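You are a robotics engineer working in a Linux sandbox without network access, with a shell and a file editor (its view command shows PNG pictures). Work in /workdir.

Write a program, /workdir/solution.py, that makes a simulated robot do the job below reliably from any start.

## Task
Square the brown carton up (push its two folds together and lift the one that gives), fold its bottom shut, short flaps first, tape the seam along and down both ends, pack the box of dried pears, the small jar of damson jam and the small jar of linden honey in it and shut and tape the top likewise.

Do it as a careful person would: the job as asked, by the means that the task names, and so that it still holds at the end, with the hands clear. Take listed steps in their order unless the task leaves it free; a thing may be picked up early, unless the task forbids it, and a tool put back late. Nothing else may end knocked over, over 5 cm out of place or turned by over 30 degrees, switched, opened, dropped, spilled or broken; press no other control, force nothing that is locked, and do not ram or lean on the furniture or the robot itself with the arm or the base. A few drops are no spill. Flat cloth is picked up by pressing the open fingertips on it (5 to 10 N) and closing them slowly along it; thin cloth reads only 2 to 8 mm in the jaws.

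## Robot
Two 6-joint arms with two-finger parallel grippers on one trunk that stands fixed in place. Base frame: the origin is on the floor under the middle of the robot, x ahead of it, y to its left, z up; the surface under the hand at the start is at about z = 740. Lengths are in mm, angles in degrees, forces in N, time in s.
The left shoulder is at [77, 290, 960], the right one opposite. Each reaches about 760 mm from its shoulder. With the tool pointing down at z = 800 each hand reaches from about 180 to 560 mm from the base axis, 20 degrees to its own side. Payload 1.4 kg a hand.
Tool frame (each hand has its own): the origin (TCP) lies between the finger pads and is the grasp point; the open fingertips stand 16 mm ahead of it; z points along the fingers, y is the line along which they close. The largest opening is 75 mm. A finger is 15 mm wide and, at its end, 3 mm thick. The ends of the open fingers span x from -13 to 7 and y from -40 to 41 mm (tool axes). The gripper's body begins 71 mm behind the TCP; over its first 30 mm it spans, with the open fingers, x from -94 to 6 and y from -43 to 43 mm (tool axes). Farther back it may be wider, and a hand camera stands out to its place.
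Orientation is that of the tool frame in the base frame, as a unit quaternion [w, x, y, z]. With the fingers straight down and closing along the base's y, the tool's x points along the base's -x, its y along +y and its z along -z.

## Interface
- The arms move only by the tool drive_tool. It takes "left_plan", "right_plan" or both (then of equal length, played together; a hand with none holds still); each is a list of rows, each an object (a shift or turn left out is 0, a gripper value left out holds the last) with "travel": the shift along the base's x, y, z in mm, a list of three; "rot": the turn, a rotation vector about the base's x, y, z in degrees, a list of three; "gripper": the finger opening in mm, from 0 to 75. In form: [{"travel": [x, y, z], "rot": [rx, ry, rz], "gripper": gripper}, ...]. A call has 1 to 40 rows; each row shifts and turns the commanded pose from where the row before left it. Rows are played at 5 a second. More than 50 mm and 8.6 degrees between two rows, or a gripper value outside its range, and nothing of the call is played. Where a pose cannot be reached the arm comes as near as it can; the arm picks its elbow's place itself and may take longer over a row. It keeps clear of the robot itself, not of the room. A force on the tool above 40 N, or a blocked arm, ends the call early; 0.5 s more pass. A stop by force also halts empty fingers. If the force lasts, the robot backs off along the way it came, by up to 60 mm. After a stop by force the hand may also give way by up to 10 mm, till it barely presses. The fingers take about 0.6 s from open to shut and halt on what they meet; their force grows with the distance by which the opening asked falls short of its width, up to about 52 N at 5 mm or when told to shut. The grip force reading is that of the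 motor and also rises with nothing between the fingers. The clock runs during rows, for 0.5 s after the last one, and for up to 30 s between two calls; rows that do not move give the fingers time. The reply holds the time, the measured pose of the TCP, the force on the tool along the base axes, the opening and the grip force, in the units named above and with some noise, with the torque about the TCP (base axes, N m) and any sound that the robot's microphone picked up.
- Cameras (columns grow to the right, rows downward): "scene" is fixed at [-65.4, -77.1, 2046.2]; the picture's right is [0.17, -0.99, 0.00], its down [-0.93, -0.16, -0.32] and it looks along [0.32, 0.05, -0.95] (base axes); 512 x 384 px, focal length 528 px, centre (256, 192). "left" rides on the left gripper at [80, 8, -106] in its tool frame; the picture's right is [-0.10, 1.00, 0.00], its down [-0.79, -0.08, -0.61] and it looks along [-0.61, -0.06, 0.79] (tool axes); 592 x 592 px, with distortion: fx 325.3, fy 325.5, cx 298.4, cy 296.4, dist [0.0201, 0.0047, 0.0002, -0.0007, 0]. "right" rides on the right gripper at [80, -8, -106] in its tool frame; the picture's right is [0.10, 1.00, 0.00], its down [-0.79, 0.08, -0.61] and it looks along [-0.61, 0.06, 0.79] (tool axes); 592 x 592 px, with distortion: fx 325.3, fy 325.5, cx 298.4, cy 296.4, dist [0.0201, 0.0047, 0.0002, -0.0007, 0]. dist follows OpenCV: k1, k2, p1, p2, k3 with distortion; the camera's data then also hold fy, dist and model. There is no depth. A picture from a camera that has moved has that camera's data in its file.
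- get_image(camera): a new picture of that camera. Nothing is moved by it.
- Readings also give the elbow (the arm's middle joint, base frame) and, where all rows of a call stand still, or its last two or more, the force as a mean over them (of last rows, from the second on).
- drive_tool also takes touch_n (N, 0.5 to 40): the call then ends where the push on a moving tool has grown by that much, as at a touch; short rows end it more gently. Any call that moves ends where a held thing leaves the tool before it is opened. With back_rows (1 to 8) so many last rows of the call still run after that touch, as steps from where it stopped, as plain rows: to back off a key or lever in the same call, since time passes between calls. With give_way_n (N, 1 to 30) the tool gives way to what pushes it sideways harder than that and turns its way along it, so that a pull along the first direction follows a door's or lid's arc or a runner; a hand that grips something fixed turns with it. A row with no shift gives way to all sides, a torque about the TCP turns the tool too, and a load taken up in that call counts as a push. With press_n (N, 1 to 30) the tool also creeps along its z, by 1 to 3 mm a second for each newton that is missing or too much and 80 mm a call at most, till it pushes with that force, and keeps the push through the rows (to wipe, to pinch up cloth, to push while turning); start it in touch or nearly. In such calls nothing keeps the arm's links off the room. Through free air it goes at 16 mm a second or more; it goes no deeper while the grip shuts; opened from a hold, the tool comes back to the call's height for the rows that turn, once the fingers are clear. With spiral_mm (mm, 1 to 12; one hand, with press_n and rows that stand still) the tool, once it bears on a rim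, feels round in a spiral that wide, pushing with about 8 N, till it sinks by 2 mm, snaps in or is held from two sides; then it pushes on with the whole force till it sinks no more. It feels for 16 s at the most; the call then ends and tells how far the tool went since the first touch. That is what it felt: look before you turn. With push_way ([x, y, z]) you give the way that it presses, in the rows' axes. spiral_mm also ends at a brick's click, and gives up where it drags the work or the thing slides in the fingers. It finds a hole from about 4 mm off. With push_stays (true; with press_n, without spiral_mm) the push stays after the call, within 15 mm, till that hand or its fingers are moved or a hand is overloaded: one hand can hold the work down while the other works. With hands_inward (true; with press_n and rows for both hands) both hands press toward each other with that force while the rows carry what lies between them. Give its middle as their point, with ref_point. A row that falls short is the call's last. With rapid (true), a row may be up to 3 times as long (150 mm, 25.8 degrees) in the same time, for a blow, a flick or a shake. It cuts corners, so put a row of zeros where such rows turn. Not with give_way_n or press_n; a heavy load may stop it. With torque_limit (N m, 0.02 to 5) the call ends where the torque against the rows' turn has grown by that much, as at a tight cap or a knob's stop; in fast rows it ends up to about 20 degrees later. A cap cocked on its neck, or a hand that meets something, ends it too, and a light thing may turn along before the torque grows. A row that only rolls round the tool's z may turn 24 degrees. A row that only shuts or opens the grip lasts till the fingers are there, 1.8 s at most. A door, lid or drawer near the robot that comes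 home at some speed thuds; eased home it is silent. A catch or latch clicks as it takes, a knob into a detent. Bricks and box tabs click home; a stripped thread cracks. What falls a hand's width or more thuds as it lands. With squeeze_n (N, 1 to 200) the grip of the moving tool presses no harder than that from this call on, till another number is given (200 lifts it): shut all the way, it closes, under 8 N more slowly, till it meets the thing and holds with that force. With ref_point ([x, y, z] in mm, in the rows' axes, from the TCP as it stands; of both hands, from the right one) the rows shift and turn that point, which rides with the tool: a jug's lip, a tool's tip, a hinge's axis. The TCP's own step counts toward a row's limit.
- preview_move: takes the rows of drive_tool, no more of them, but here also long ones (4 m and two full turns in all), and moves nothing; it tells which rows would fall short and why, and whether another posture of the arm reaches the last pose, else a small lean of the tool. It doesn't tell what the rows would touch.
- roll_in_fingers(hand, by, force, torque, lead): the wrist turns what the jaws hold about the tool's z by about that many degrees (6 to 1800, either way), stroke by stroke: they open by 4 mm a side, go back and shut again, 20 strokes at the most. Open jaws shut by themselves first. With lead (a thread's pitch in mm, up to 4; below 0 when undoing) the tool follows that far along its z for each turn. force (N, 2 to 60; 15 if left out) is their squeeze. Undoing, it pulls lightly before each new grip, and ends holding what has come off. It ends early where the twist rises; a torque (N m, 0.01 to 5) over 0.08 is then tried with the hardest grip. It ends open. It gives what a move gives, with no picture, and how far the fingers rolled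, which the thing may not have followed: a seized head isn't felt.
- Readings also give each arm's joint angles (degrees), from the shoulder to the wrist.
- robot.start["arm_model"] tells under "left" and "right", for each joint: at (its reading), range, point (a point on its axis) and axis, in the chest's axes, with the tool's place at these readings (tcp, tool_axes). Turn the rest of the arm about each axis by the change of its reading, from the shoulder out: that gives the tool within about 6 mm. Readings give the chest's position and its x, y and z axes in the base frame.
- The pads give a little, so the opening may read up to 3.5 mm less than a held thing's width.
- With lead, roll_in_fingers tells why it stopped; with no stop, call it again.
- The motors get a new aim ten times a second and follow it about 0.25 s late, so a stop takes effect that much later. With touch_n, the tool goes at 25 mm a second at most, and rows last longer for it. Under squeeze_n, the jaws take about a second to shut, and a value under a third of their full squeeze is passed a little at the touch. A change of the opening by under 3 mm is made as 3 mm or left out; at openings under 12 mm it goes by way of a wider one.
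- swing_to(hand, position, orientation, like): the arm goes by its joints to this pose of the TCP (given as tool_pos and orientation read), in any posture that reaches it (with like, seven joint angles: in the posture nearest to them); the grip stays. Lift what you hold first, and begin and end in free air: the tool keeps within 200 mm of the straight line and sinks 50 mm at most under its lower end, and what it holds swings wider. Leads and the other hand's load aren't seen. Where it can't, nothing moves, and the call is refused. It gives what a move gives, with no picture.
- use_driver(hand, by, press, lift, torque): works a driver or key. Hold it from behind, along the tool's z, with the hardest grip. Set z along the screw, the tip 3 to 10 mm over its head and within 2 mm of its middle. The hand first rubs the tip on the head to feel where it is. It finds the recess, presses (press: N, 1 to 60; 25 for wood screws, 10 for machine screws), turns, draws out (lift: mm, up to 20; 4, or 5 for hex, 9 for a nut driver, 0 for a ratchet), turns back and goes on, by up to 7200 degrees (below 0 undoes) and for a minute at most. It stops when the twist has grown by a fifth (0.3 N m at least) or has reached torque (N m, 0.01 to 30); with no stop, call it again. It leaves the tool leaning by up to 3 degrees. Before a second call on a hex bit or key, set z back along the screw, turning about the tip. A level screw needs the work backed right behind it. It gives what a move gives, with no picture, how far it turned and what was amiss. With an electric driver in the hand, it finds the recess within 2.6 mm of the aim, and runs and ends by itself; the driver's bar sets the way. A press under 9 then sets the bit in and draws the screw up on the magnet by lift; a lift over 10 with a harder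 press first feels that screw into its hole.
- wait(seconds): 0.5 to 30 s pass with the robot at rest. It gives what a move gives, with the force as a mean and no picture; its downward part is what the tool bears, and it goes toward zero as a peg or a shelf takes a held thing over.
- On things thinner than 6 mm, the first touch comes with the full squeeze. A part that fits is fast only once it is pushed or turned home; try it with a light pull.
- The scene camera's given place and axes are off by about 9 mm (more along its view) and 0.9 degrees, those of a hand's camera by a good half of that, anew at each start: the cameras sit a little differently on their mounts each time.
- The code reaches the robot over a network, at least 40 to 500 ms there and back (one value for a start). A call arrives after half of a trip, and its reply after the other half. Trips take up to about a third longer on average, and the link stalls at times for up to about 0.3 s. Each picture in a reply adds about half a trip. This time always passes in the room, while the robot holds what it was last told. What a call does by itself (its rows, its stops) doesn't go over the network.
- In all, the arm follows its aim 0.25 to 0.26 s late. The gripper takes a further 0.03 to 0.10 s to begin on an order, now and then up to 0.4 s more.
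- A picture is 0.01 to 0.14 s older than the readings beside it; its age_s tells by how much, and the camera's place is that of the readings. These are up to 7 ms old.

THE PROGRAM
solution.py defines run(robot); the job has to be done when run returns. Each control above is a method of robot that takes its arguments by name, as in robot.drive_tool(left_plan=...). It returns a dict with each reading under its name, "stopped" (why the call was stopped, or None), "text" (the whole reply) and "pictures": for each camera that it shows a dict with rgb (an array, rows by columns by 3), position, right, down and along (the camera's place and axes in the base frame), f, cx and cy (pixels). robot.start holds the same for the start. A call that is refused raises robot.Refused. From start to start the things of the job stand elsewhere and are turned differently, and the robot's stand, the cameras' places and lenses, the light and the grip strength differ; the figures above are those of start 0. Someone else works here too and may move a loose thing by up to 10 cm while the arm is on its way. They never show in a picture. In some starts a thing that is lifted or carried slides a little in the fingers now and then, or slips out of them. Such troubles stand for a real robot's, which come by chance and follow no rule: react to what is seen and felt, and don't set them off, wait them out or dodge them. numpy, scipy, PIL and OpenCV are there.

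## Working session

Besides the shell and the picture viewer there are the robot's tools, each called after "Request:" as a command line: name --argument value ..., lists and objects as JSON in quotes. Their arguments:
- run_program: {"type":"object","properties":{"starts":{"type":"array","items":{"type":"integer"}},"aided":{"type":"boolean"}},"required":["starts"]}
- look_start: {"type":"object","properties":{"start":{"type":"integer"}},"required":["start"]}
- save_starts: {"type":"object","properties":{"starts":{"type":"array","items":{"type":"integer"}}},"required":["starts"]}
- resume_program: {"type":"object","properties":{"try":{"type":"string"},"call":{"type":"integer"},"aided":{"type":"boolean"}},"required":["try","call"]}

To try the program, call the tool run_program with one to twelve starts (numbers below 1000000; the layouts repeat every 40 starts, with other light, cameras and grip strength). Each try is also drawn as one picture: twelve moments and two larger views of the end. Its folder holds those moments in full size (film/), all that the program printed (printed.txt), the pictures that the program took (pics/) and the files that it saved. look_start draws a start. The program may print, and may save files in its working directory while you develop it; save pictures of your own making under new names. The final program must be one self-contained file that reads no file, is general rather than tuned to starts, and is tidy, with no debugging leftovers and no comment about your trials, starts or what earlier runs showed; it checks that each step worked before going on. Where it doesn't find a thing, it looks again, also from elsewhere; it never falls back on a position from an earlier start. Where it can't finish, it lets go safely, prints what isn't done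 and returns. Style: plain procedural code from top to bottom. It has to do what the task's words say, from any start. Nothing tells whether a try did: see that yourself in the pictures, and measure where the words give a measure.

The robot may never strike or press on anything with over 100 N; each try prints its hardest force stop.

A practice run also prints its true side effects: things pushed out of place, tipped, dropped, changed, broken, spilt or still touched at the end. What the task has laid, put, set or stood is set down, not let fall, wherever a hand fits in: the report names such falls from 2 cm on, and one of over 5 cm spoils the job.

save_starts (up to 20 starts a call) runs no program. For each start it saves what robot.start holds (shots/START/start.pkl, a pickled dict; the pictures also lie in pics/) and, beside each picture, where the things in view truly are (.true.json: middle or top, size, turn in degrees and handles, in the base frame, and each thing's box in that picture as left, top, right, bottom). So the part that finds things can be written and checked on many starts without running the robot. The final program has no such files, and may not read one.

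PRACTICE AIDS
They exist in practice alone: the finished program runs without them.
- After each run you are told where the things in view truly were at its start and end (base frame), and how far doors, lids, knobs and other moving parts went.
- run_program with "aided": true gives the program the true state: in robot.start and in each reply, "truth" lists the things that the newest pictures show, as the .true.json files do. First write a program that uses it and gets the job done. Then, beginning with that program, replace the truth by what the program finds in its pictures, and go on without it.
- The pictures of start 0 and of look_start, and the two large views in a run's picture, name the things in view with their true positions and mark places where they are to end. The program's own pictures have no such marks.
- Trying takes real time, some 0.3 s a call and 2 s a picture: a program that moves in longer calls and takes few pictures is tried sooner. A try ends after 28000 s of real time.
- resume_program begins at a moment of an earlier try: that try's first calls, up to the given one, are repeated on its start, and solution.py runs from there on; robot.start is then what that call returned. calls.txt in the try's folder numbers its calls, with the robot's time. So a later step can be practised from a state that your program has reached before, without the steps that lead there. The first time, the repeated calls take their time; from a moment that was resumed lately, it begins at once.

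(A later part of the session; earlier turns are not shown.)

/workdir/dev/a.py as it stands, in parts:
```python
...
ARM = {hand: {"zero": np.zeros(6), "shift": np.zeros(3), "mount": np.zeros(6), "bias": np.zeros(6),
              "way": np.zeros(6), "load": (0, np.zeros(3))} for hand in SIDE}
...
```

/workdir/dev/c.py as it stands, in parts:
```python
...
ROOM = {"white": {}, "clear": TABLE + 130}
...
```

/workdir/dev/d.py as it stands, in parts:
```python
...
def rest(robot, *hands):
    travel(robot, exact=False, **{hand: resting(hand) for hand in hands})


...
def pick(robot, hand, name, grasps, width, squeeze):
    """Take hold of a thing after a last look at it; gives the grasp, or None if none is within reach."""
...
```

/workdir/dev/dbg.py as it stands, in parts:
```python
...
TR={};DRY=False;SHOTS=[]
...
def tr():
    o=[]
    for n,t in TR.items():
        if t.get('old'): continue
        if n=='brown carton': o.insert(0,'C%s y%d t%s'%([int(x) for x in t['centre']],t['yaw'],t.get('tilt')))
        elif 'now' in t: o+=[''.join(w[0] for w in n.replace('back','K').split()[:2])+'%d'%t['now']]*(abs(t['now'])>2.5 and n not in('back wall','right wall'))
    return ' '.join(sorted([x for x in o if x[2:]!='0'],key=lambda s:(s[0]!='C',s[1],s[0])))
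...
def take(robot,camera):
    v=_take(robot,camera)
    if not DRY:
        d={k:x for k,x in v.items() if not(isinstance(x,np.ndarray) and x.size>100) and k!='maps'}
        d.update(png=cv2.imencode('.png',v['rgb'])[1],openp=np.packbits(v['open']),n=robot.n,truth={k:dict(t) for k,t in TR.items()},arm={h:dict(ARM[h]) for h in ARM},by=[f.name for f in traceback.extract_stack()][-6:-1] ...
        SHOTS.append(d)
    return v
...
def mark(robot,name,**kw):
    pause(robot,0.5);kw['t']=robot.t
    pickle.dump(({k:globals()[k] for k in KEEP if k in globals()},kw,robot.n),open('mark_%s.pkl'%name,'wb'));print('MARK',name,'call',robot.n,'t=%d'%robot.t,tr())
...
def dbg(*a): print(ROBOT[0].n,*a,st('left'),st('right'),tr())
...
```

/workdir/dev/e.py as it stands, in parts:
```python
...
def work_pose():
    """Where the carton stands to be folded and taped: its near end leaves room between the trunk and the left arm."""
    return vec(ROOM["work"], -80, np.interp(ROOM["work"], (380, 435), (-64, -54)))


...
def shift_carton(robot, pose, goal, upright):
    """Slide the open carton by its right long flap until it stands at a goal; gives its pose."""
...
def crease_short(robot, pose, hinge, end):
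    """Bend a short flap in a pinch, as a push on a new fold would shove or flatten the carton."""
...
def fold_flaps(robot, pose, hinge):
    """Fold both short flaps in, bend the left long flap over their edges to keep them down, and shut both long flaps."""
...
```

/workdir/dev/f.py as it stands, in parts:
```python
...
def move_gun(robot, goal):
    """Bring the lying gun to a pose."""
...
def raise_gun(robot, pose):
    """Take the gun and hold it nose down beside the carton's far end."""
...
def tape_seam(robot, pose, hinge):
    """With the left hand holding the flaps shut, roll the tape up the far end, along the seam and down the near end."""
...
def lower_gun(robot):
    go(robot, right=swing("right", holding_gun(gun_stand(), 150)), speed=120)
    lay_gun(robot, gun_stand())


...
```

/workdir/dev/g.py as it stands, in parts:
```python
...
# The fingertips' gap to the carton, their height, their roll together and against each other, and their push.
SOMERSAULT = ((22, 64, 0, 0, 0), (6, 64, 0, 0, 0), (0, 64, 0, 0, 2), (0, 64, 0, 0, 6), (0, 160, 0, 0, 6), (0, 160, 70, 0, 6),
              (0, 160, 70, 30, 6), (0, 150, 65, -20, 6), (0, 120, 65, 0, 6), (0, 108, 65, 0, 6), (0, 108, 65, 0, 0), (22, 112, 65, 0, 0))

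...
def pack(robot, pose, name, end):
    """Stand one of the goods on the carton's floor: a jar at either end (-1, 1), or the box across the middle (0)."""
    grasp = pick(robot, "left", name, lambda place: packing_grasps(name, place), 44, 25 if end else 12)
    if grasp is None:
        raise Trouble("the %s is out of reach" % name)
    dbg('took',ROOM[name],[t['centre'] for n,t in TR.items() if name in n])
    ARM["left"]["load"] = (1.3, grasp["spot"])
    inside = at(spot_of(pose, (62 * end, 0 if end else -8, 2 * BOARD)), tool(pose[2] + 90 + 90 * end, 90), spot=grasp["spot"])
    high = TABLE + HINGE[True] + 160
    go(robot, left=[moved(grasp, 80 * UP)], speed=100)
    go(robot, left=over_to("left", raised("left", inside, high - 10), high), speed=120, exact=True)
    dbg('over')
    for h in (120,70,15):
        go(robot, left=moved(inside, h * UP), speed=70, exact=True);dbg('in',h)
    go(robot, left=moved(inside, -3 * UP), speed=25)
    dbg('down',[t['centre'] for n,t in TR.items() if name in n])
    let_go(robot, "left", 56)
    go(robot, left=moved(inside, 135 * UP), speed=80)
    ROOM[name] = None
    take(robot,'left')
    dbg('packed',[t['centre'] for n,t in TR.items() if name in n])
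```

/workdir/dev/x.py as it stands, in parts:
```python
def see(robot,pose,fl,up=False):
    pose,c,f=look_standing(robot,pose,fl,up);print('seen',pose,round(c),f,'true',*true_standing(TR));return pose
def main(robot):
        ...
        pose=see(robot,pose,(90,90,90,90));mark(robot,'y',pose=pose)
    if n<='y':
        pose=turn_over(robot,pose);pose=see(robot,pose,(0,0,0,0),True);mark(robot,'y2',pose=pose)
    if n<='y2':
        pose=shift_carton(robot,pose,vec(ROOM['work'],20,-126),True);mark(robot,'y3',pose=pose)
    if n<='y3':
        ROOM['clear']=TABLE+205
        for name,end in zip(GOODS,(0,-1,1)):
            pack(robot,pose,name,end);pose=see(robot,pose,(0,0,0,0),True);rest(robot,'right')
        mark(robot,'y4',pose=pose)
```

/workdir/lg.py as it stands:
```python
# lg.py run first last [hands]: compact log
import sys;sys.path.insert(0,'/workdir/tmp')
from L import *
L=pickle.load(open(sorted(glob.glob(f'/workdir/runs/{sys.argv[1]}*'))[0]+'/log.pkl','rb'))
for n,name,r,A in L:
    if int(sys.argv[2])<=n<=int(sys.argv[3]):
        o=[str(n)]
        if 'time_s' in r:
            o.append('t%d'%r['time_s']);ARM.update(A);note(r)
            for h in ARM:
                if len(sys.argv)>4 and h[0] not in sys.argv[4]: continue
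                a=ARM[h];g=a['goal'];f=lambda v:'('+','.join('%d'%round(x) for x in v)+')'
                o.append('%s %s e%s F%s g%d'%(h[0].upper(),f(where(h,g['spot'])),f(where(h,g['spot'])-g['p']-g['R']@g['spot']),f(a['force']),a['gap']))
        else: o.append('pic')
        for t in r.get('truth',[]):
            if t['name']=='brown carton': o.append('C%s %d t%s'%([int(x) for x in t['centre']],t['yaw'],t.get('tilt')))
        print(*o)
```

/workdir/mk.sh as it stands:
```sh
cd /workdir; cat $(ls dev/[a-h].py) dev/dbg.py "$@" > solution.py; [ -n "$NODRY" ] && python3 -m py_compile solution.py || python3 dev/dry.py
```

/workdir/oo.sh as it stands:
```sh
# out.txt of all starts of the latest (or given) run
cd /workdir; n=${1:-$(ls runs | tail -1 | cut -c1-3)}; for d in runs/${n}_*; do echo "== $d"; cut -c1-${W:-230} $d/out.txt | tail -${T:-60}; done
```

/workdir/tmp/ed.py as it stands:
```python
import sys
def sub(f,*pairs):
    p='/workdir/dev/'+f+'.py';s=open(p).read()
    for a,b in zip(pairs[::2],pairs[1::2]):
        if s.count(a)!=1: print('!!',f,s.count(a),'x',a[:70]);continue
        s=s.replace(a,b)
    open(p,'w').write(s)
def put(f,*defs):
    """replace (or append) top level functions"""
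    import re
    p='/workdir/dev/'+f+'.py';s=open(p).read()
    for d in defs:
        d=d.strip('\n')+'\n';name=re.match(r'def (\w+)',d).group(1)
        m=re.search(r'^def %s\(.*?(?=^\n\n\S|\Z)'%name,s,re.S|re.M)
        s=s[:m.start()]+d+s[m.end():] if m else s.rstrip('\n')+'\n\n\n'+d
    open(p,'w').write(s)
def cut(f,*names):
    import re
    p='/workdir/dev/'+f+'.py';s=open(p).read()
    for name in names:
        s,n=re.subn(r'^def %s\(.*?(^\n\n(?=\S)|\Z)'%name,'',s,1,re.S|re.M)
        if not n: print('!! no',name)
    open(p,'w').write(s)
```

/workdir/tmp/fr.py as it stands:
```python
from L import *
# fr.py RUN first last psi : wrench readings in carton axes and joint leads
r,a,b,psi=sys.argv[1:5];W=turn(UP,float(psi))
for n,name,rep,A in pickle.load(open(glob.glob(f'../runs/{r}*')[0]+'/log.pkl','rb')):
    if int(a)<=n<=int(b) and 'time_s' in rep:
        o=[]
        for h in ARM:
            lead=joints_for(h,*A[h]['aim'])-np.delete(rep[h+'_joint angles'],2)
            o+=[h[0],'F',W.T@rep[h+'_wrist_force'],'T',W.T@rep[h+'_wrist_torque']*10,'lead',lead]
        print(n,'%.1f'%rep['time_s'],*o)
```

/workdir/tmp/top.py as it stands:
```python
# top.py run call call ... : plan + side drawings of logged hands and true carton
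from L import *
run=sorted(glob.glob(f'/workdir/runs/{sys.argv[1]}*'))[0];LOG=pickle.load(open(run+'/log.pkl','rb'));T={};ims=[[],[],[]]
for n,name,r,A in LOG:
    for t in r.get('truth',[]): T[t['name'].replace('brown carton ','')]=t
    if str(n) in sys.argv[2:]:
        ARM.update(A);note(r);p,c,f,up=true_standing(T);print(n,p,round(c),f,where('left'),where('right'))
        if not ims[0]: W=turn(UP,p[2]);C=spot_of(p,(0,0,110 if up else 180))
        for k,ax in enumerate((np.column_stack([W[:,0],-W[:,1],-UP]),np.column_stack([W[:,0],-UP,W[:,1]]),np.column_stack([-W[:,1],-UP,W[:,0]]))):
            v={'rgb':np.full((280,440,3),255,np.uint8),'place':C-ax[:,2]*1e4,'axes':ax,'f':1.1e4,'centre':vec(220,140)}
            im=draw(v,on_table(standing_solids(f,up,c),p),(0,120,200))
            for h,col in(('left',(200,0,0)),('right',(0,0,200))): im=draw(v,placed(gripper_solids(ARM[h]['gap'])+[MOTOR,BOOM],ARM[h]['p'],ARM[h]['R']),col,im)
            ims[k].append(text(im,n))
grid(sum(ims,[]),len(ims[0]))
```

Request:
resume_program --try "069_start4" --call 342 --aided true

```text
start 4: the program ran to its end; ended at 809 s after 51 calls; force stops 0; side effects: parcel pears is still touched; picture: runs/071_start4/film.png
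truly, at the start (base frame, mm): brown carton middle [523.0, -143.0, 742.0], turned -105.0 degrees; box of dried pears middle [673.0, 13.0, 770.0], turned -91.0 degrees; brown carton inside top [480.0, -131.0, 813.0], turned -105.0 degrees; small jar of damson jam middle [579.0, 44.0, 776.0], turned 55.0 degrees; small jar of linden honey middle [430.0, 24.0, 776.0], turned -134.0 degrees; brown carton back bottom flap middle [404.0, -256.0, 751.0], turned to 0.0 degrees (shut 90.0, open 0.0); brown carton front bottom flap middle [440.0, -121.0, 742.0], turned to 0.0 degrees (shut 90.0, open 0.0); brown carton left bottom flap middle [451.0, -93.0, 748.0], turned to 0.0 degrees (shut 90.0, open 0.0); brown carton right bottom flap middle [400.0, -286.0, 744.0], turned to -0.0 degrees (shut 90.0, open 0.0); brown carton back wall middle [487.0, -278.0, 751.0], turned to 178.0 degrees (shut 90.0, open 0.0); brown carton left wall middle [531.0, -114.0, 748.0], turned to 2.0 degrees (shut 90.0, open 0.0); folded green t-shirt middle [527.0, 640.0, 771.0], turned -89.0 degrees; brown carton back top flap middle [571.0, -300.0, 751.0], turned to 0.0 degrees (shut 90.0, open 0.0); brown carton left top flap middle [611.0, -135.0, 748.0], turned to 0.0 degrees (shut 90.0, open 0.0); brown carton front top flap middle [607.0, -165.0, 742.0], turned to 0.0 degrees (shut 90.0, open 0.0); folded blue t-shirt middle [530.0, 645.0, 750.0], turned -91.0 degrees
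truly, at the end (base frame, mm): brown carton middle [483.0, -20.0, 792.0], turned -125.0 degrees; box of dried pears middle [415.0, 24.0, 860.0], turned 144.0 degrees; brown carton inside top [424.0, 21.0, 748.0], turned -125.0 degrees; small jar of damson jam middle [377.0, 249.0, 776.0], turned 72.0 degrees; small jar of linden honey middle [377.0, 328.0, 776.0], turned -93.0 degrees; brown carton back top flap middle [362.0, 58.0, 879.0], turned to -1.0 degrees (shut 90.0, open 0.0); brown carton back wall middle [362.0, 58.0, 793.0], turned to 92.8 degrees (shut 90.0, open 0.0); brown carton left top flap middle [480.0, 99.0, 875.0], turned to 5.8 degrees (shut 90.0, open 0.0); brown carton right top flap middle [364.0, -64.0, 875.0], turned to 1.3 degrees (shut 90.0, open 0.0); brown carton front top flap middle [483.0, -20.0, 879.0], turned to 0.0 degrees (shut 90.0, open 0.0); brown carton right wall middle [363.0, -64.0, 793.0], turned to 87.2 degrees (shut 90.0, open 0.0); brown carton left wall middle [481.0, 102.0, 793.0], turned to 87.2 degrees (shut 90.0, open 0.0); brown carton back bottom flap middle [391.0, 37.0, 742.0], turned to 89.7 degrees (shut 90.0, open 0.0); brown carton right bottom flap middle [383.0, -34.0, 746.0], turned to 89.9 degrees (shut 90.0, open 0.0); brown carton left bottom flap middle [462.0, 72.0, 746.0], turned to 89.9 degrees (shut 90.0, open 0.0); brown carton front bottom flap middle [454.0, 1.0, 742.0], turned to 90.2 degrees (shut 90.0, open 0.0)
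truly, parts that move: brown carton back bottom flap turns from 90 (shut) to 0 (open) degrees: 0 at the start, 0 to 89.8 on the way, 89.7 at the end; brown carton front bottom flap turns from 90 (shut) to 0 (open) degrees: 0 at the start, 0 to 90.3 on the way, 90.2 at the end; brown carton left bottom flap turns from 90 (shut) to 0 (open) degrees: 0 at the start, 0 to 89.9 on the way, 89.9 at the end; brown carton right bottom flap turns from 90 (shut) to 0 (open) degrees: -0 at the start, -0 to 89.9 on the way, 89.9 at the end; brown carton back wall turns from 90 (shut) to 0 (open) degrees: 178 at the start, 92.8 to 178 on the way, 92.8 at the end; brown carton left wall turns from 90 (shut) to 0 (open) degrees: 2 at the start, 2 to 87.2 on the way, 87.2 at the end; brown carton back top flap turns from 90 (shut) to 0 (open) degrees: 0 at the start, -1 to 0.3 on the way, -1 at the end; brown carton left top flap turns from 90 (shut) to 0 (open) degrees: 0 at the start, 0 to 18 on the way, 5.8 at the end
```

```bash
cd /workdir; W=170 ./oo.sh | sed 's/Kb89 fb90 lb89 rb89//'
```

```text
== runs/071_start4
resumed 069_start4/mark_y.pkl
356 flip 1 L e0,-1,4 F3,1,0 g0 R e-4,1,3 F2,-2,-2 g0 C[355, -51, 861] y-93 t90  lw87
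357 flip 2 L e-2,-2,2 F4,2,-1 g0 R e-2,3,4 F2,-5,0 g0 C[355, -54, 861] y-93 t90  lw87
358 flip 3 L e-1,-3,2 F2,5,-2 g0 R e-3,4,3 F3,-8,-1 g0 C[354, -55, 861] y-92 t90  lw87
359 flip 4 L e-1,-3,-4 F1,5,-2 g0 R e-2,5,5 F-1,-6,-2 g0 C[347, -51, 945] y-91 t85  lw87
360 flip 5 L e-1,-8,2 F5,3,0 g0 R e-5,7,3 F1,-4,0 g0 C[513, -85, 819] y-96 t90  lt14 lw87
361 flip 6 L e-2,-10,4 F4,3,0 g0 R e-5,8,5 F-2,-1,0 g0 C[510, -88, 819] y-97 t90  lt15 lw87
362 flip 7 L e0,-11,15 F-3,2,1 g0 R e-7,8,6 F2,-4,-2 g0 C[513, -81, 814] y-97 t91  lt13 lw87
363 flip 8 L e-2,-9,12 F1,6,3 g0 R e-3,9,8 F-1,-5,1 g0 C[518, -68, 799] y-96 t90  lt17 rt6 lw87
364 flip 9 L e1,-9,12 F0,8,4 g0 R e-7,8,7 F0,-6,2 g0 C[517, -67, 794] y-97 t90  lt18 rt9 lw87
365 flip 10 L e4,-2,2 F0,1,2 g0 R e-6,5,6 F-3,1,3 g0 C[517, -67, 793] y-97 t90  lt7 rt4 lw87
366 flip 11 L e1,-1,-2 F-1,0,-2 g0 R e1,2,3 F-2,3,0 g0 C[518, -67, 792] y-97 t90  lt5 lw87
seen [446.6 -60.2 -96.6] 90 [ 7.6 -1.8  2.   7.3] true [446.  -61.5 -97. ] 92.63172256541162 [0.2 1.3 0.  5.8] True
MARK y2 call 371 t=759 C[518, -67, 792] y-97 t90  lt5 lw87
MARK y3 call 383 t=782 C[483, -20, 792] y-125 t90  lt5 lw87
389 took [466.7 294.8  78.7] [[468.0, 293.0, 770.0]] L e1,-1,-2 F0,0,3 g44 R e-1,-2,1 F2,1,2 g74 C[483, -20, 792] y-125 t90  lt5 lw87
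391 over L e1,-2,1 F-5,4,-4 g44 R e-2,-3,0 F2,0,1 g74 C[483, -20, 792] y-125 t90  lt5 lw87
392 in 120 L e1,-2,-1 F0,0,0 g44 R e-3,-3,-1 F2,2,1 g74 C[483, -20, 792] y-125 t90  lt5 lw87
   ! 393 left hand out of reach, approached as far as the arm can: row 4 (row 4: the arm would meet the other arm; short by 13.0 mm and 0.0 degrees)
run line 1477 main line 1545 pack line 1405 go line 286 play line 246 Trouble('a move was stopped (left hand out of reach, approached as far as the arm can: row 4 (row 4:
END call 393 t=809 cpu=3
```

```bash
cd /workdir/tmp; python3 - <<'E'
from ed import *
sub('g','''SOMERSAULT = ((22, 64, 0, 0, 0), (6, 64, 0, 0, 0), (0, 64, 0, 0, 2), (0, 64, 0, 0, 6), (0, 160, 0, 0, 6), (0, 160, 70, 0, 6),
              (0, 160, 70, 30, 6), (0, 150, 65, -20, 6), (0, 120, 65, 0, 6), (0, 108, 65, 0, 6), (0, 108, 65, 0, 0), (22, 112, 65, 0, 0))''',
'''SOMERSAULT = ((22, 73, 0, 0, 0), (6, 73, 0, 0, 0), (0, 73, 0, 0, 2), (0, 73, 0, 0, 7), (0, 150, 0, 0, 7), (0, 150, 70, 0, 7),
              (0, 150, 70, 25, 7), (0, 140, 65, -10, 7), (0, 118, 65, 0, 7), (0, 104, 65, 0, 5), (0, 104, 65, 0, 0), (22, 108, 65, 0, 0))''',
'    grasp = pick(robot, "left", name, lambda place','    rest(robot, "right")\n    grasp = pick(robot, "left", name, lambda place',"    dbg('over')","    take(robot,'left');dbg('over')")
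sub('x',";rest(robot,'right')","")
open('../dev/x.py','a').write('''    if n<='y4':
        pose=shift_carton(robot,pose,work_pose(),True)
        for end in(1,-1):
            crease_short(robot,pose,105,end);pose=see(robot,pose,(0,25,0,25*(end<0)),True)
        pose=shift_carton(robot,pose,work_pose(),True);mark(robot,'y5',pose=pose)
    if n<='y5':
        fold_flaps(robot,pose,105)
        pose=see(robot,pose,(50,88,50,88),True);mark(robot,'y6',pose=pose)
    if n<='y6':
        raise_gun(robot,pose);mark(robot,'y7',pose=pose)
    if n<='y7':
        tape_seam(robot,pose,105);lower_gun(robot)
        pose=see(robot,pose,(90,90,90,90),True);mark(robot,'y8',pose=pose)
    move_gun(robot,ROOM['home']);rest(robot,*ARM)
''')
sub('dbg',"*(abs(t['now'])>2.5 and n not in('back wall','right wall'))","*(abs(t['now'])>2.5 and n not in('back wall','right wall') and not('bottom' in n and TR.get('brown carton',{'centre':[0,0,999]})['centre'][2]<800 and t['now']>88))")
E
cd ..; M=y3 ./mk.sh dev/x.py
```

```text
dry left [-12. -20.  51. -76.  45. -91.] [ 45.  49. 148.  83.  97.  96.] t=347
dry right [ -39.  -40.   39.  -71.   25. -100.] [ 84.  69. 157.  82. 138.  87.] t=347
```

Request:
resume_program --try "071_start4" --call 383 --aided true

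```text
start 4: the program ran to its end; ended at 1184 s after 197 calls; force stops 1, the hardest at 111 N; side effects: parcel right top is still touched; parcel gun is still touched; parcel front top is still touched; picture: runs/072_start4/film.png
truly, at the start (base frame, mm): brown carton middle [523.0, -143.0, 742.0], turned -105.0 degrees; box of dried pears middle [673.0, 13.0, 770.0], turned -91.0 degrees; brown carton inside top [480.0, -131.0, 813.0], turned -105.0 degrees; small jar of damson jam middle [579.0, 44.0, 776.0], turned 55.0 degrees; small jar of linden honey middle [430.0, 24.0, 776.0], turned -134.0 degrees; brown carton back bottom flap middle [404.0, -256.0, 751.0], turned to 0.0 degrees (shut 90.0, open 0.0); brown carton front bottom flap middle [440.0, -121.0, 742.0], turned to 0.0 degrees (shut 90.0, open 0.0); brown carton left bottom flap middle [451.0, -93.0, 748.0], turned to 0.0 degrees (shut 90.0, open 0.0); brown carton right bottom flap middle [400.0, -286.0, 744.0], turned to -0.0 degrees (shut 90.0, open 0.0); brown carton back wall middle [487.0, -278.0, 751.0], turned to 178.0 degrees (shut 90.0, open 0.0); brown carton left wall middle [531.0, -114.0, 748.0], turned to 2.0 degrees (shut 90.0, open 0.0); folded green t-shirt middle [527.0, 640.0, 771.0], turned -89.0 degrees; brown carton back top flap middle [571.0, -300.0, 751.0], turned to 0.0 degrees (shut 90.0, open 0.0); brown carton left top flap middle [611.0, -135.0, 748.0], turned to 0.0 degrees (shut 90.0, open 0.0); brown carton front top flap middle [607.0, -165.0, 742.0], turned to 0.0 degrees (shut 90.0, open 0.0); folded blue t-shirt middle [530.0, 645.0, 750.0], turned -91.0 degrees
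truly, at the end (base frame, mm): brown carton middle [428.0, 83.0, 792.0], turned -55.0 degrees; box of dried pears middle [358.0, 37.0, 774.0], turned -147.0 degrees; brown carton inside top [369.0, 41.0, 748.0], turned -55.0 degrees; small jar of linden honey middle [410.0, -12.0, 783.0], turned 27.0 degrees; brown carton front top flap middle [440.0, 91.0, 875.0], turned to -25.2 degrees (shut 90.0, open 0.0); brown carton right top flap middle [408.0, -15.0, 844.0], turned to 83.0 degrees (shut 90.0, open 0.0); red tape gun middle [341.0, 2.0, 949.0], turned -47.0 degrees; brown carton back top flap middle [311.0, -4.0, 879.0], turned to -2.9 degrees (shut 90.0, open 0.0); brown carton right wall middle [429.0, -44.0, 792.0], turned to 88.2 degrees (shut 90.0, open 0.0); brown carton left top flap middle [331.0, 97.0, 855.0], turned to 64.3 degrees (shut 90.0, open 0.0); brown carton front bottom flap middle [398.0, 62.0, 742.0], turned to 90.0 degrees (shut 90.0, open 0.0); brown carton right bottom flap middle [407.0, -15.0, 745.0], turned to 89.7 degrees (shut 90.0, open 0.0); brown carton back wall middle [313.0, -3.0, 792.0], turned to 91.8 degrees (shut 90.0, open 0.0); brown carton left wall middle [311.0, 123.0, 792.0], turned to 88.2 degrees (shut 90.0, open 0.0); brown carton left bottom flap middle [333.0, 94.0, 745.0], turned to 89.7 degrees (shut 90.0, open 0.0); carton leaflet middle [832.0, -159.0, 873.0], turned -93.0 degrees
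truly, parts that move: brown carton back bottom flap turns from 90 (shut) to 0 (open) degrees: 0 at the start, 0 to 90 on the way, 90 at the end; brown carton front bottom flap turns from 90 (shut) to 0 (open) degrees: 0 at the start, 0 to 90.3 on the way, 90 at the end; brown carton left bottom flap turns from 90 (shut) to 0 (open) degrees: 0 at the start, 0 to 89.9 on the way, 89.7 at the end; brown carton right bottom flap turns from 90 (shut) to 0 (open) degrees: -0 at the start, -0 to 89.9 on the way, 89.7 at the end; brown carton back wall turns from 90 (shut) to 0 (open) degrees: 178 at the start, 91.8 to 178 on the way, 91.8 at the end; brown carton left wall turns from 90 (shut) to 0 (open) degrees: 2 at the start, 2 to 88.2 on the way, 88.2 at the end; brown carton back top flap turns from 90 (shut) to 0 (open) degrees: 0 at the start, -2.9 to 11.5 on the way, -2.9 at the end; brown carton left top flap turns from 90 (shut) to 0 (open) degrees: 0 at the start, -0.7 to 108 on the way, 64.3 at the end
```

```bash
cd /workdir; T=100 W=160 ./oo.sh
```

```text
== runs/072_start4
resumed 071_start4/mark_y3.pkl
389 took [466.8 295.   78.6] [[468.0, 293.0, 770.0]] L e1,2,-1 F0,0,4 g44 R e-2,-1,0 F2,0,1 g74 C[483, -20, 792] y-125 t90 lt5 lw87
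392 over L e0,0,2 F-4,4,-4 g44 R e-3,-1,-1 F1,0,1 g74 C[483, -20, 792] y-125 t90 lt5 lw87
393 in 120 L e0,0,0 F0,1,0 g44 R e-3,-1,-1 F1,-1,1 g74 C[483, -20, 792] y-125 t90 lt5 lw87
397 in 70 L e-1,1,-1 F-4,2,-2 g44 R e-3,-1,-2 F2,0,1 g74 C[483, -20, 792] y-125 t90 lt5 lw87
398 in 15 L e0,0,1 F0,0,0 g44 R e-3,-1,-2 F2,0,0 g74 C[483, -20, 792] y-125 t90 lt5 lw87
399 down [[415.0, 26.0, 779.0]] L e1,0,4 F0,0,2 g44 R e-3,-1,-2 F1,0,1 g74 C[483, -20, 792] y-125 t90 lt5 lw87
404 packed [[413.0, 29.0, 774.0]] L e4,-2,2 F-4,3,-1 g56 R e-3,-1,-1 F2,0,1 g74 C[482, -20, 793] y-125 t90 lt5 lw87
seen [ 423.2   20.4 -125.6] 90 [31.8  0.   1.   8.1] true [ 422.   19. -125.] 91.97613244420336 [-1.   1.3  0.   5.8] True
416 took [378.3 247.3   0. ] [[376.0, 248.0, 776.0]] L e0,-1,-1 F0,0,3 g45 R e-4,-5,-1 F1,0,1 g74 C[482, -20, 793] y-125 t90 lt5 lw87
421 over L e0,0,-2 F2,0,-3 g45 R e-4,-5,-1 F1,-1,0 g74 C[482, -20, 793] y-125 t90 lt5 lw87
422 in 120 L e0,-2,1 F-5,3,-4 g45 R e-5,-5,-1 F1,1,1 g74 C[482, -20, 793] y-125 t90 lt5 lw87
425 in 70 L e0,-1,-2 F0,-1,-1 g45 R e-5,-5,-1 F1,0,0 g74 C[482, -20, 793] y-125 t90 lt5 lw87
426 in 15 L e-2,1,1 F0,0,-1 g45 R e-5,-5,-1 F0,1,1 g74 C[482, -20, 793] y-125 t90 lt5 lw87
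427 down [[461.0, 74.0, 786.0]] L e-1,0,2 F-1,-1,-1 g45 R e-5,-5,-1 F1,1,1 g74 C[482, -20, 793] y-125 t90 lt5 lw87
432 packed [[462.0, 74.0, 784.0]] L e7,-1,5 F-6,4,-2 g56 R e-5,-5,-2 F1,0,1 g74 C[482, -20, 793] y-125 t90 lt5 lw87
seen [ 423.8   20.6 -125.3] 90 [18.5  2.3  1.1  7.8] true [ 422.   19. -125.] 91.97613244420336 [-1.   1.3  0.   5.8] True
444 took [380.3 327.2   0. ] [[377.0, 328.0, 776.0]] L e2,1,2 F1,-1,4 g45 R e-1,-4,-2 F2,0,1 g74 C[482, -20, 793] y-125 t90 lt5 lw87
449 over L e0,0,-1 F3,-3,0 g45 R e-1,-4,-2 F1,1,2 g74 C[482, -20, 793] y-125 t90 lt5 lw87
453 in 120 L e-2,2,-5 F-3,2,-3 g45 R e-2,-4,-2 F1,-1,2 g74 C[482, -20, 793] y-125 t90 lt5 lw87
457 in 70 L e-2,0,-3 F4,-3,-1 g45 R e-2,-4,-2 F2,0,0 g74 C[482, -20, 793] y-125 t90 lt5 lw87
459 in 15 L e0,-1,2 F2,0,-1 g45 R e-1,-4,-2 F1,0,1 g74 C[482, -20, 793] y-125 t90 lt5 lw87
460 down [[382.0, -35.0, 784.0]] L e-1,-1,4 F0,0,3 g45 R e-2,-4,-2 F2,0,0 g74 C[482, -20, 793] y-125 t90 lt5 lw87
465 packed [[382.0, -36.0, 784.0]] L e6,-7,8 F-5,4,-3 g56 R e-2,-3,-2 F1,0,0 g74 C[483, -20, 793] y-125 t90 lt5 lw87
seen [ 424.1   20.5 -125.4] 90 [24.4  3.6  1.2  8.3] true [ 422.5   19.  -125. ] 92.19303447550692 [-1.   1.3  0.   5.8] True
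MARK y4 call 470 t=937 C[483, -20, 793] y-125 t90 lt5 lw87
seen [412.6 -77.3 -56.5] 90 [ 1.9 29.5  0.3  9.8] true [412.  -81.5 -58. ] 93.12216371014443 [ 0.7 28.9  0.   5.8] True
seen [412.5 -78.7 -57.8] 90 [ 2.3 29.7  0.7 37.9] true [412.  -82.5 -58. ] 92.46728817685798 [ 0.7 28.9  0.  28.7] True
MARK y5 call 510 t=1024 C[471, -42, 793] y-58 t90 lt28 rt28 lw87
514 shorts L e0,1,2 F0,-1,5 g72 R e1,-2,0 F-1,-1,5 g0 C[471, -42, 793] y-58 t90 lt107 rt105 lw87
518 above L e0,-1,1 F0,-1,2 g50 R e1,0,-1 F-1,1,1 g0 C[471, -42, 792] y-58 t90 lt61 rt91 lw87
519 rolled L e-1,-1,-1 F2,0,1 g3 R e1,-1,0 F0,1,0 g0 C[470, -41, 792] y-57 t90 ft38 lt88 rt90 lw87
523 beside L e0,0,-2 F1,0,2 g2 R e-2,-1,-2 F-2,-1,0 g0 C[470, -41, 792] y-57 t90 ft38 lt88 rt82 lw87
537 out L e6,-6,19 F0,0,4 g0 R e-5,-9,-15 F0,0,2 g0 C[473, 3, 792] y-39 t90 ft8 lt81 rt60 lw88
seen [434.6 -42.3 -39.5] 90 [  2.5 118.4   9.  123.1] true [436. -45. -40.] 92.33437880141669 [ 1.3 60.   8.5 80.9] True
MARK y6 call 550 t=1115 C[480, 12, 792] y-40 t90 ft8 lt80 rt60 lw88
558 gun [200.7  28.3   0.1] [205.3  -4.6] L e4,-1,3 F-3,0,-1 g75 R e0,1,-2 F1,0,3 g22 C[480, 12, 792] y-40 t90 ft8 lt80 rt60 lw88
561 gun [200.5  25.3  -7.8] [196.7  -1.1] L e5,0,3 F-4,0,0 g75 R e-7,4,-2 F3,-2,-3 g22 C[480, 12, 792] y-40 t90 ft8 lt80 rt60 lw88
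MARK y7 call 562 t=1140 C[480, 12, 792] y-40 t90 ft8 lt80 rt60 lw88
564 held L e-13,8,-20 F2,-2,10 g55 R e-5,3,-2 F4,-1,-4 g22 C[481, 12, 792] y-40 t90 ft8 lt107 rt60 lw88
566 r [121.   -0.3 -47.1] L e-12,8,-22 F2,-1,7 g55 R e4,-3,-3 F5,-3,-5 g22 C[476, 16, 792] y-40 t90 ft8 lt108 rt60 lw88
567 r [ 91.7  -1.2 -45.1] L e-17,12,-34 F0,0,2 g55 R e-19,14,-1 F5,0,-6 g22 C[451, 34, 792] y-40 t90 ft8 lt107 rt60 lw88
568 r [ 78.7  -6.6 -12.3] L e-23,19,-41 F1,0,2 g55 R e-33,19,-4 F1,-2,-6 g22 C[440, 44, 792] y-40 t90 ft8 lt106 rt60 lw88
569 r [101.8  -7.4 -10.2] L e-27,22,-42 F2,-1,6 g55 R e-18,5,-2 F-5,1,-4 g22 C[438, 45, 792] y-42 t90 ft8 lt108 rt60 lw88
570 r [122.1  -0.5  12.2] L e-27,22,-42 F2,-2,6 g55 R e0,0,0 F-1,0,-6 g22 C[438, 45, 792] y-42 t90 ft8 lt108 rt60 lw88
571 r [105.6  -0.5  22.3] L e-27,22,-42 F3,-3,4 g55 R e-2,1,-2 F4,-1,-5 g22 C[438, 45, 792] y-42 t90 ft8 lt108 rt60 lw88
572 r [89.7 -2.2 21.4] L e-28,23,-43 F2,-3,5 g55 R e-5,1,-3 F5,-1,-5 g22 C[438, 45, 792] y-42 t90 ft8 lt108 rt60 lw88
573 r [85.1 -8.5  5.1] L e-28,23,-43 F2,-2,6 g55 R e-11,-2,-11 F0,0,-2 g22 C[438, 45, 792] y-42 t90 ft8 lt108 rt60 lw88
574 r [ 85.2 -12.5  -7.5] L e-28,23,-43 F2,-3,5 g55 R e-13,-5,-24 F0,1,-2 g22 C[438, 45, 792] y-42 t90 ft8 lt108 rt60 lw88
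575 r [ 62.5 -13.9 -12.1] L e-31,25,-44 F1,-1,6 g55 R e18,-33,-28 F8,-3,-4 g22 C[435, 47, 794] y-42 t91 ft8 lt107 rt60 lw88
577 gun [199.1  28.8   1.8] [201.8  -5.5] L e-2,-11,26 F-4,1,29 g0 R e-8,-13,-29 F4,-1,-6 g22 C[431, 74, 792] y-52 t90 lt64 rt49 lw88
578 r [ 31.5 -31.5 -12. ] L e-1,-10,25 F-4,2,27 g0 R e-13,-30,-28 F2,-3,2 g22 C[431, 74, 792] y-52 t90 ft-3 lt64 rt49 lw88
579 r [ 22.6 -34.8  -3.6] L e1,-9,25 F-4,3,28 g0 R e-5,-41,-20 F5,-5,1 g22 C[431, 74, 792] y-52 t90 ft-5 lt64 rt54 lw88
   ! 580 stops so far: 1, the hardest at 111 N | stopped in row 5 (left hand): the force on the tool passed its limit at 111 N (the readings are from after the 
run line 1478 main line 1559 tape_seam line 1325 roll line 1313 both line 1071 go line 286 play line 246 Trouble('a move was stopped (stopped in row 5 (left han
END call 580 t=1184 cpu=7
```

```bash
cd /workdir; python3 lg.py 072 523 537 | cut -c1-170; cd tmp; python3 fr.py 072 523 531 -58 | cut -c1-200; python3 top.py 072 524 528 531
```

```text
523 t1062 L (431,13,849) e(0,0,-2) F(1,0,2) g2 R (311,-101,891) e(-2,-1,-2) F(-2,-1,0) g0 C[470, -41, 792] -57 t90
524 t1064 L (431,13,849) e(-1,-1,-2) F(0,0,2) g2 R (330,-90,901) e(2,1,0) F(-4,-1,-1) g0 C[470, -41, 792] -57 t90
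525 t1065 L (430,11,850) e(-1,-2,-1) F(3,1,3) g2 R (334,-86,903) e(2,2,1) F(-6,-6,0) g0 C[470, -41, 792] -57 t90
526 t1066 L (429,11,849) e(-2,-2,-2) F(5,1,1) g2 R (334,-85,902) e(-2,1,1) F(-8,-6,1) g0 C[470, -41, 792] -57 t90
527 t1067 L (430,12,849) e(-2,-2,-2) F(4,0,2) g2 R (335,-83,902) e(-7,-2,1) F(-7,-6,4) g0 C[470, -40, 792] -57 t90
528 t1068 L (430,12,849) e(-1,-1,-2) F(4,0,1) g2 R (337,-81,895) e(-14,-5,-3) F(-6,-5,6) g0 C[470, -40, 792] -57 t90
529 t1069 L (433,16,849) e(2,2,-2) F(5,2,0) g2 R (343,-77,889) e(-17,-6,-4) F(-6,-5,7) g0 C[474, -35, 792] -56 t90
530 t1070 L (434,18,849) e(3,4,-2) F(5,2,0) g2 R (344,-76,879) e(-23,-10,-7) F(-9,-6,8) g0 C[477, -33, 792] -56 t90
531 t1072 L (439,26,849) e(8,12,-2) F(5,3,-2) g2 R (351,-72,867) e(-24,-10,-9) F(-8,-5,9) g0 C[484, -23, 792] -54 t90
532 t1076 L (438,27,847) e(7,14,-3) F(2,2,4) g2 R (375,-137,897) e(1,1,0) F(-3,-1,-1) g0 C[483, -23, 792] -53 t90
533 t1077 L (438,26,848) e(7,13,-3) F(3,2,6) g2 R (388,-130,891) e(-1,-1,-1) F(0,-1,2) g0 C[483, -23, 792] -53 t90
534 t1079 L (438,26,847) e(7,13,-3) F(4,4,4) g2 R (387,-128,873) e(-13,-6,-7) F(-2,-3,3) g0 C[483, -23, 792] -53 t90
535 t1080 L (438,26,847) e(7,13,-3) F(7,4,4) g2 R (384,-127,852) e(-22,-9,-14) F(-3,-3,3) g0 C[483, -23, 792] -53 t90
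536 t1082 L (438,27,847) e(7,14,-3) F(7,5,2) g2 R (384,-126,842) e(-25,-9,-7) F(-7,-8,19) g0 C[483, -23, 792] -53 t90
537 t1089 L (458,-1,916) e(6,-6,19) F(0,0,4) g0 R (404,-125,834) e(-5,-9,-15) F(0,0,2) g0 C[473, 3, 792] -39 t90
523 1062.8 l F [-0.   0.9  1.9] T [-1.2 -1.7 -0.5] lead [-0.1  0.5  1.   7.  -0.6  0.1] r F [-0.2 -2.4 -0.1] T [-0.7 -0.2  0.1] lead [ 0.8  1.4 -1.8 -0.7 -0.6  1.1]
524 1064.1 l F [ 0.4 -0.   2.4] T [-1.2 -1.7 -0.4] lead [-0.1  0.5  1.   7.  -0.5  0.1] r F [-0.8 -3.6 -0.6] T [ 0.6 -0.6  0.1] lead [ 0.9  1.5 -2.   1.5 -0.4  1.3]
525 1065.4 l F [0.8 2.8 2.6] T [-1.  -0.6  0.9] lead [ 0.5  0.5  1.2  7.4 -3.6  0.5] r F [ 1.8 -7.9 -0.3] T [-1.  -0.1  0. ] lead [ 0.8  1.4 -2.7 -5.7 -0.7  1.8]
526 1066.5 l F [1.7 4.8 1.1] T [-1.5 -1.3  1.3] lead [ 0.9  0.6  1.3  7.3 -5.3  0.9] r F [  0.9 -10.5   0.8] T [-1.2 -0.3  0.3] lead [ 0.7  1.4 -2.9 -9.6 -0.7  2.3]
527 1067.5 l F [2.6 3.4 2. ] T [-2.   1.6  3.4] lead [ 1.   0.6  1.3  7.1 -5.4  0.8] r F [ 1.1 -9.3  4.4] T [-1.5 -0.2  0.1] lead [  0.6   1.8  -1.6 -12.   -0.1   2.4]
528 1068.6 l F [1.9 3.4 0.7] T [-1.9 -1.   2.3] lead [ 0.9  0.6  1.4  6.5 -4.7  0.4] r F [ 0.8 -7.9  6. ] T [-1.9 -0.   0.1] lead [  0.5   1.9  -0.8 -12.8   0.5   2.4]
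529 1069.7 l F [ 1.1  5.6 -0.5] T [-1.7 -3.5  1.5] lead [ 1.2  0.6  1.2  6.  -3.6  0.3] r F [ 0.6 -7.8  7.2] T [-1.8 -0.3  0.3] lead [  0.4   1.9  -0.3 -13.7   1.2   2.3]
530 1070.9 l F [1.  4.8 0.3] T [-1.2 -4.8  0.3] lead [ 1.2  0.5  1.1  5.4 -3.1  0.1] r F [  0.8 -10.6   8.4] T [-2.2 -0.3  0. ] lead [  0.3   2.   -0.6 -15.4   1.6   2.3]
531 1072.1 l F [ 0.1  6.2 -1.8] T [-0.9 -8.6 -2.3] lead [ 1.6  0.5  0.9  4.7 -3.9 -0.1] r F [ 0.1 -9.3  9.2] T [-1.8  0.3  0.4] lead [  0.5   2.   -1.  -13.8   0.9   2.2]
524 [411.5 -82.  -57. ] 92 [ 0.4 82.3 38.8 88.8] [430.6  12.7 849.4] [329.6 -90.1 901.4]
528 [411. -81. -57.] 92 [ 7.7 82.8 38.3 88.4] [429.9  11.9 849.2] [337.  -81.4 895. ]
531 [427.5 -67.  -54. ] 92 [11.1 83.5 38.7 88.1] [439.1  25.5 849.2] [351.  -71.5 866.6]
```

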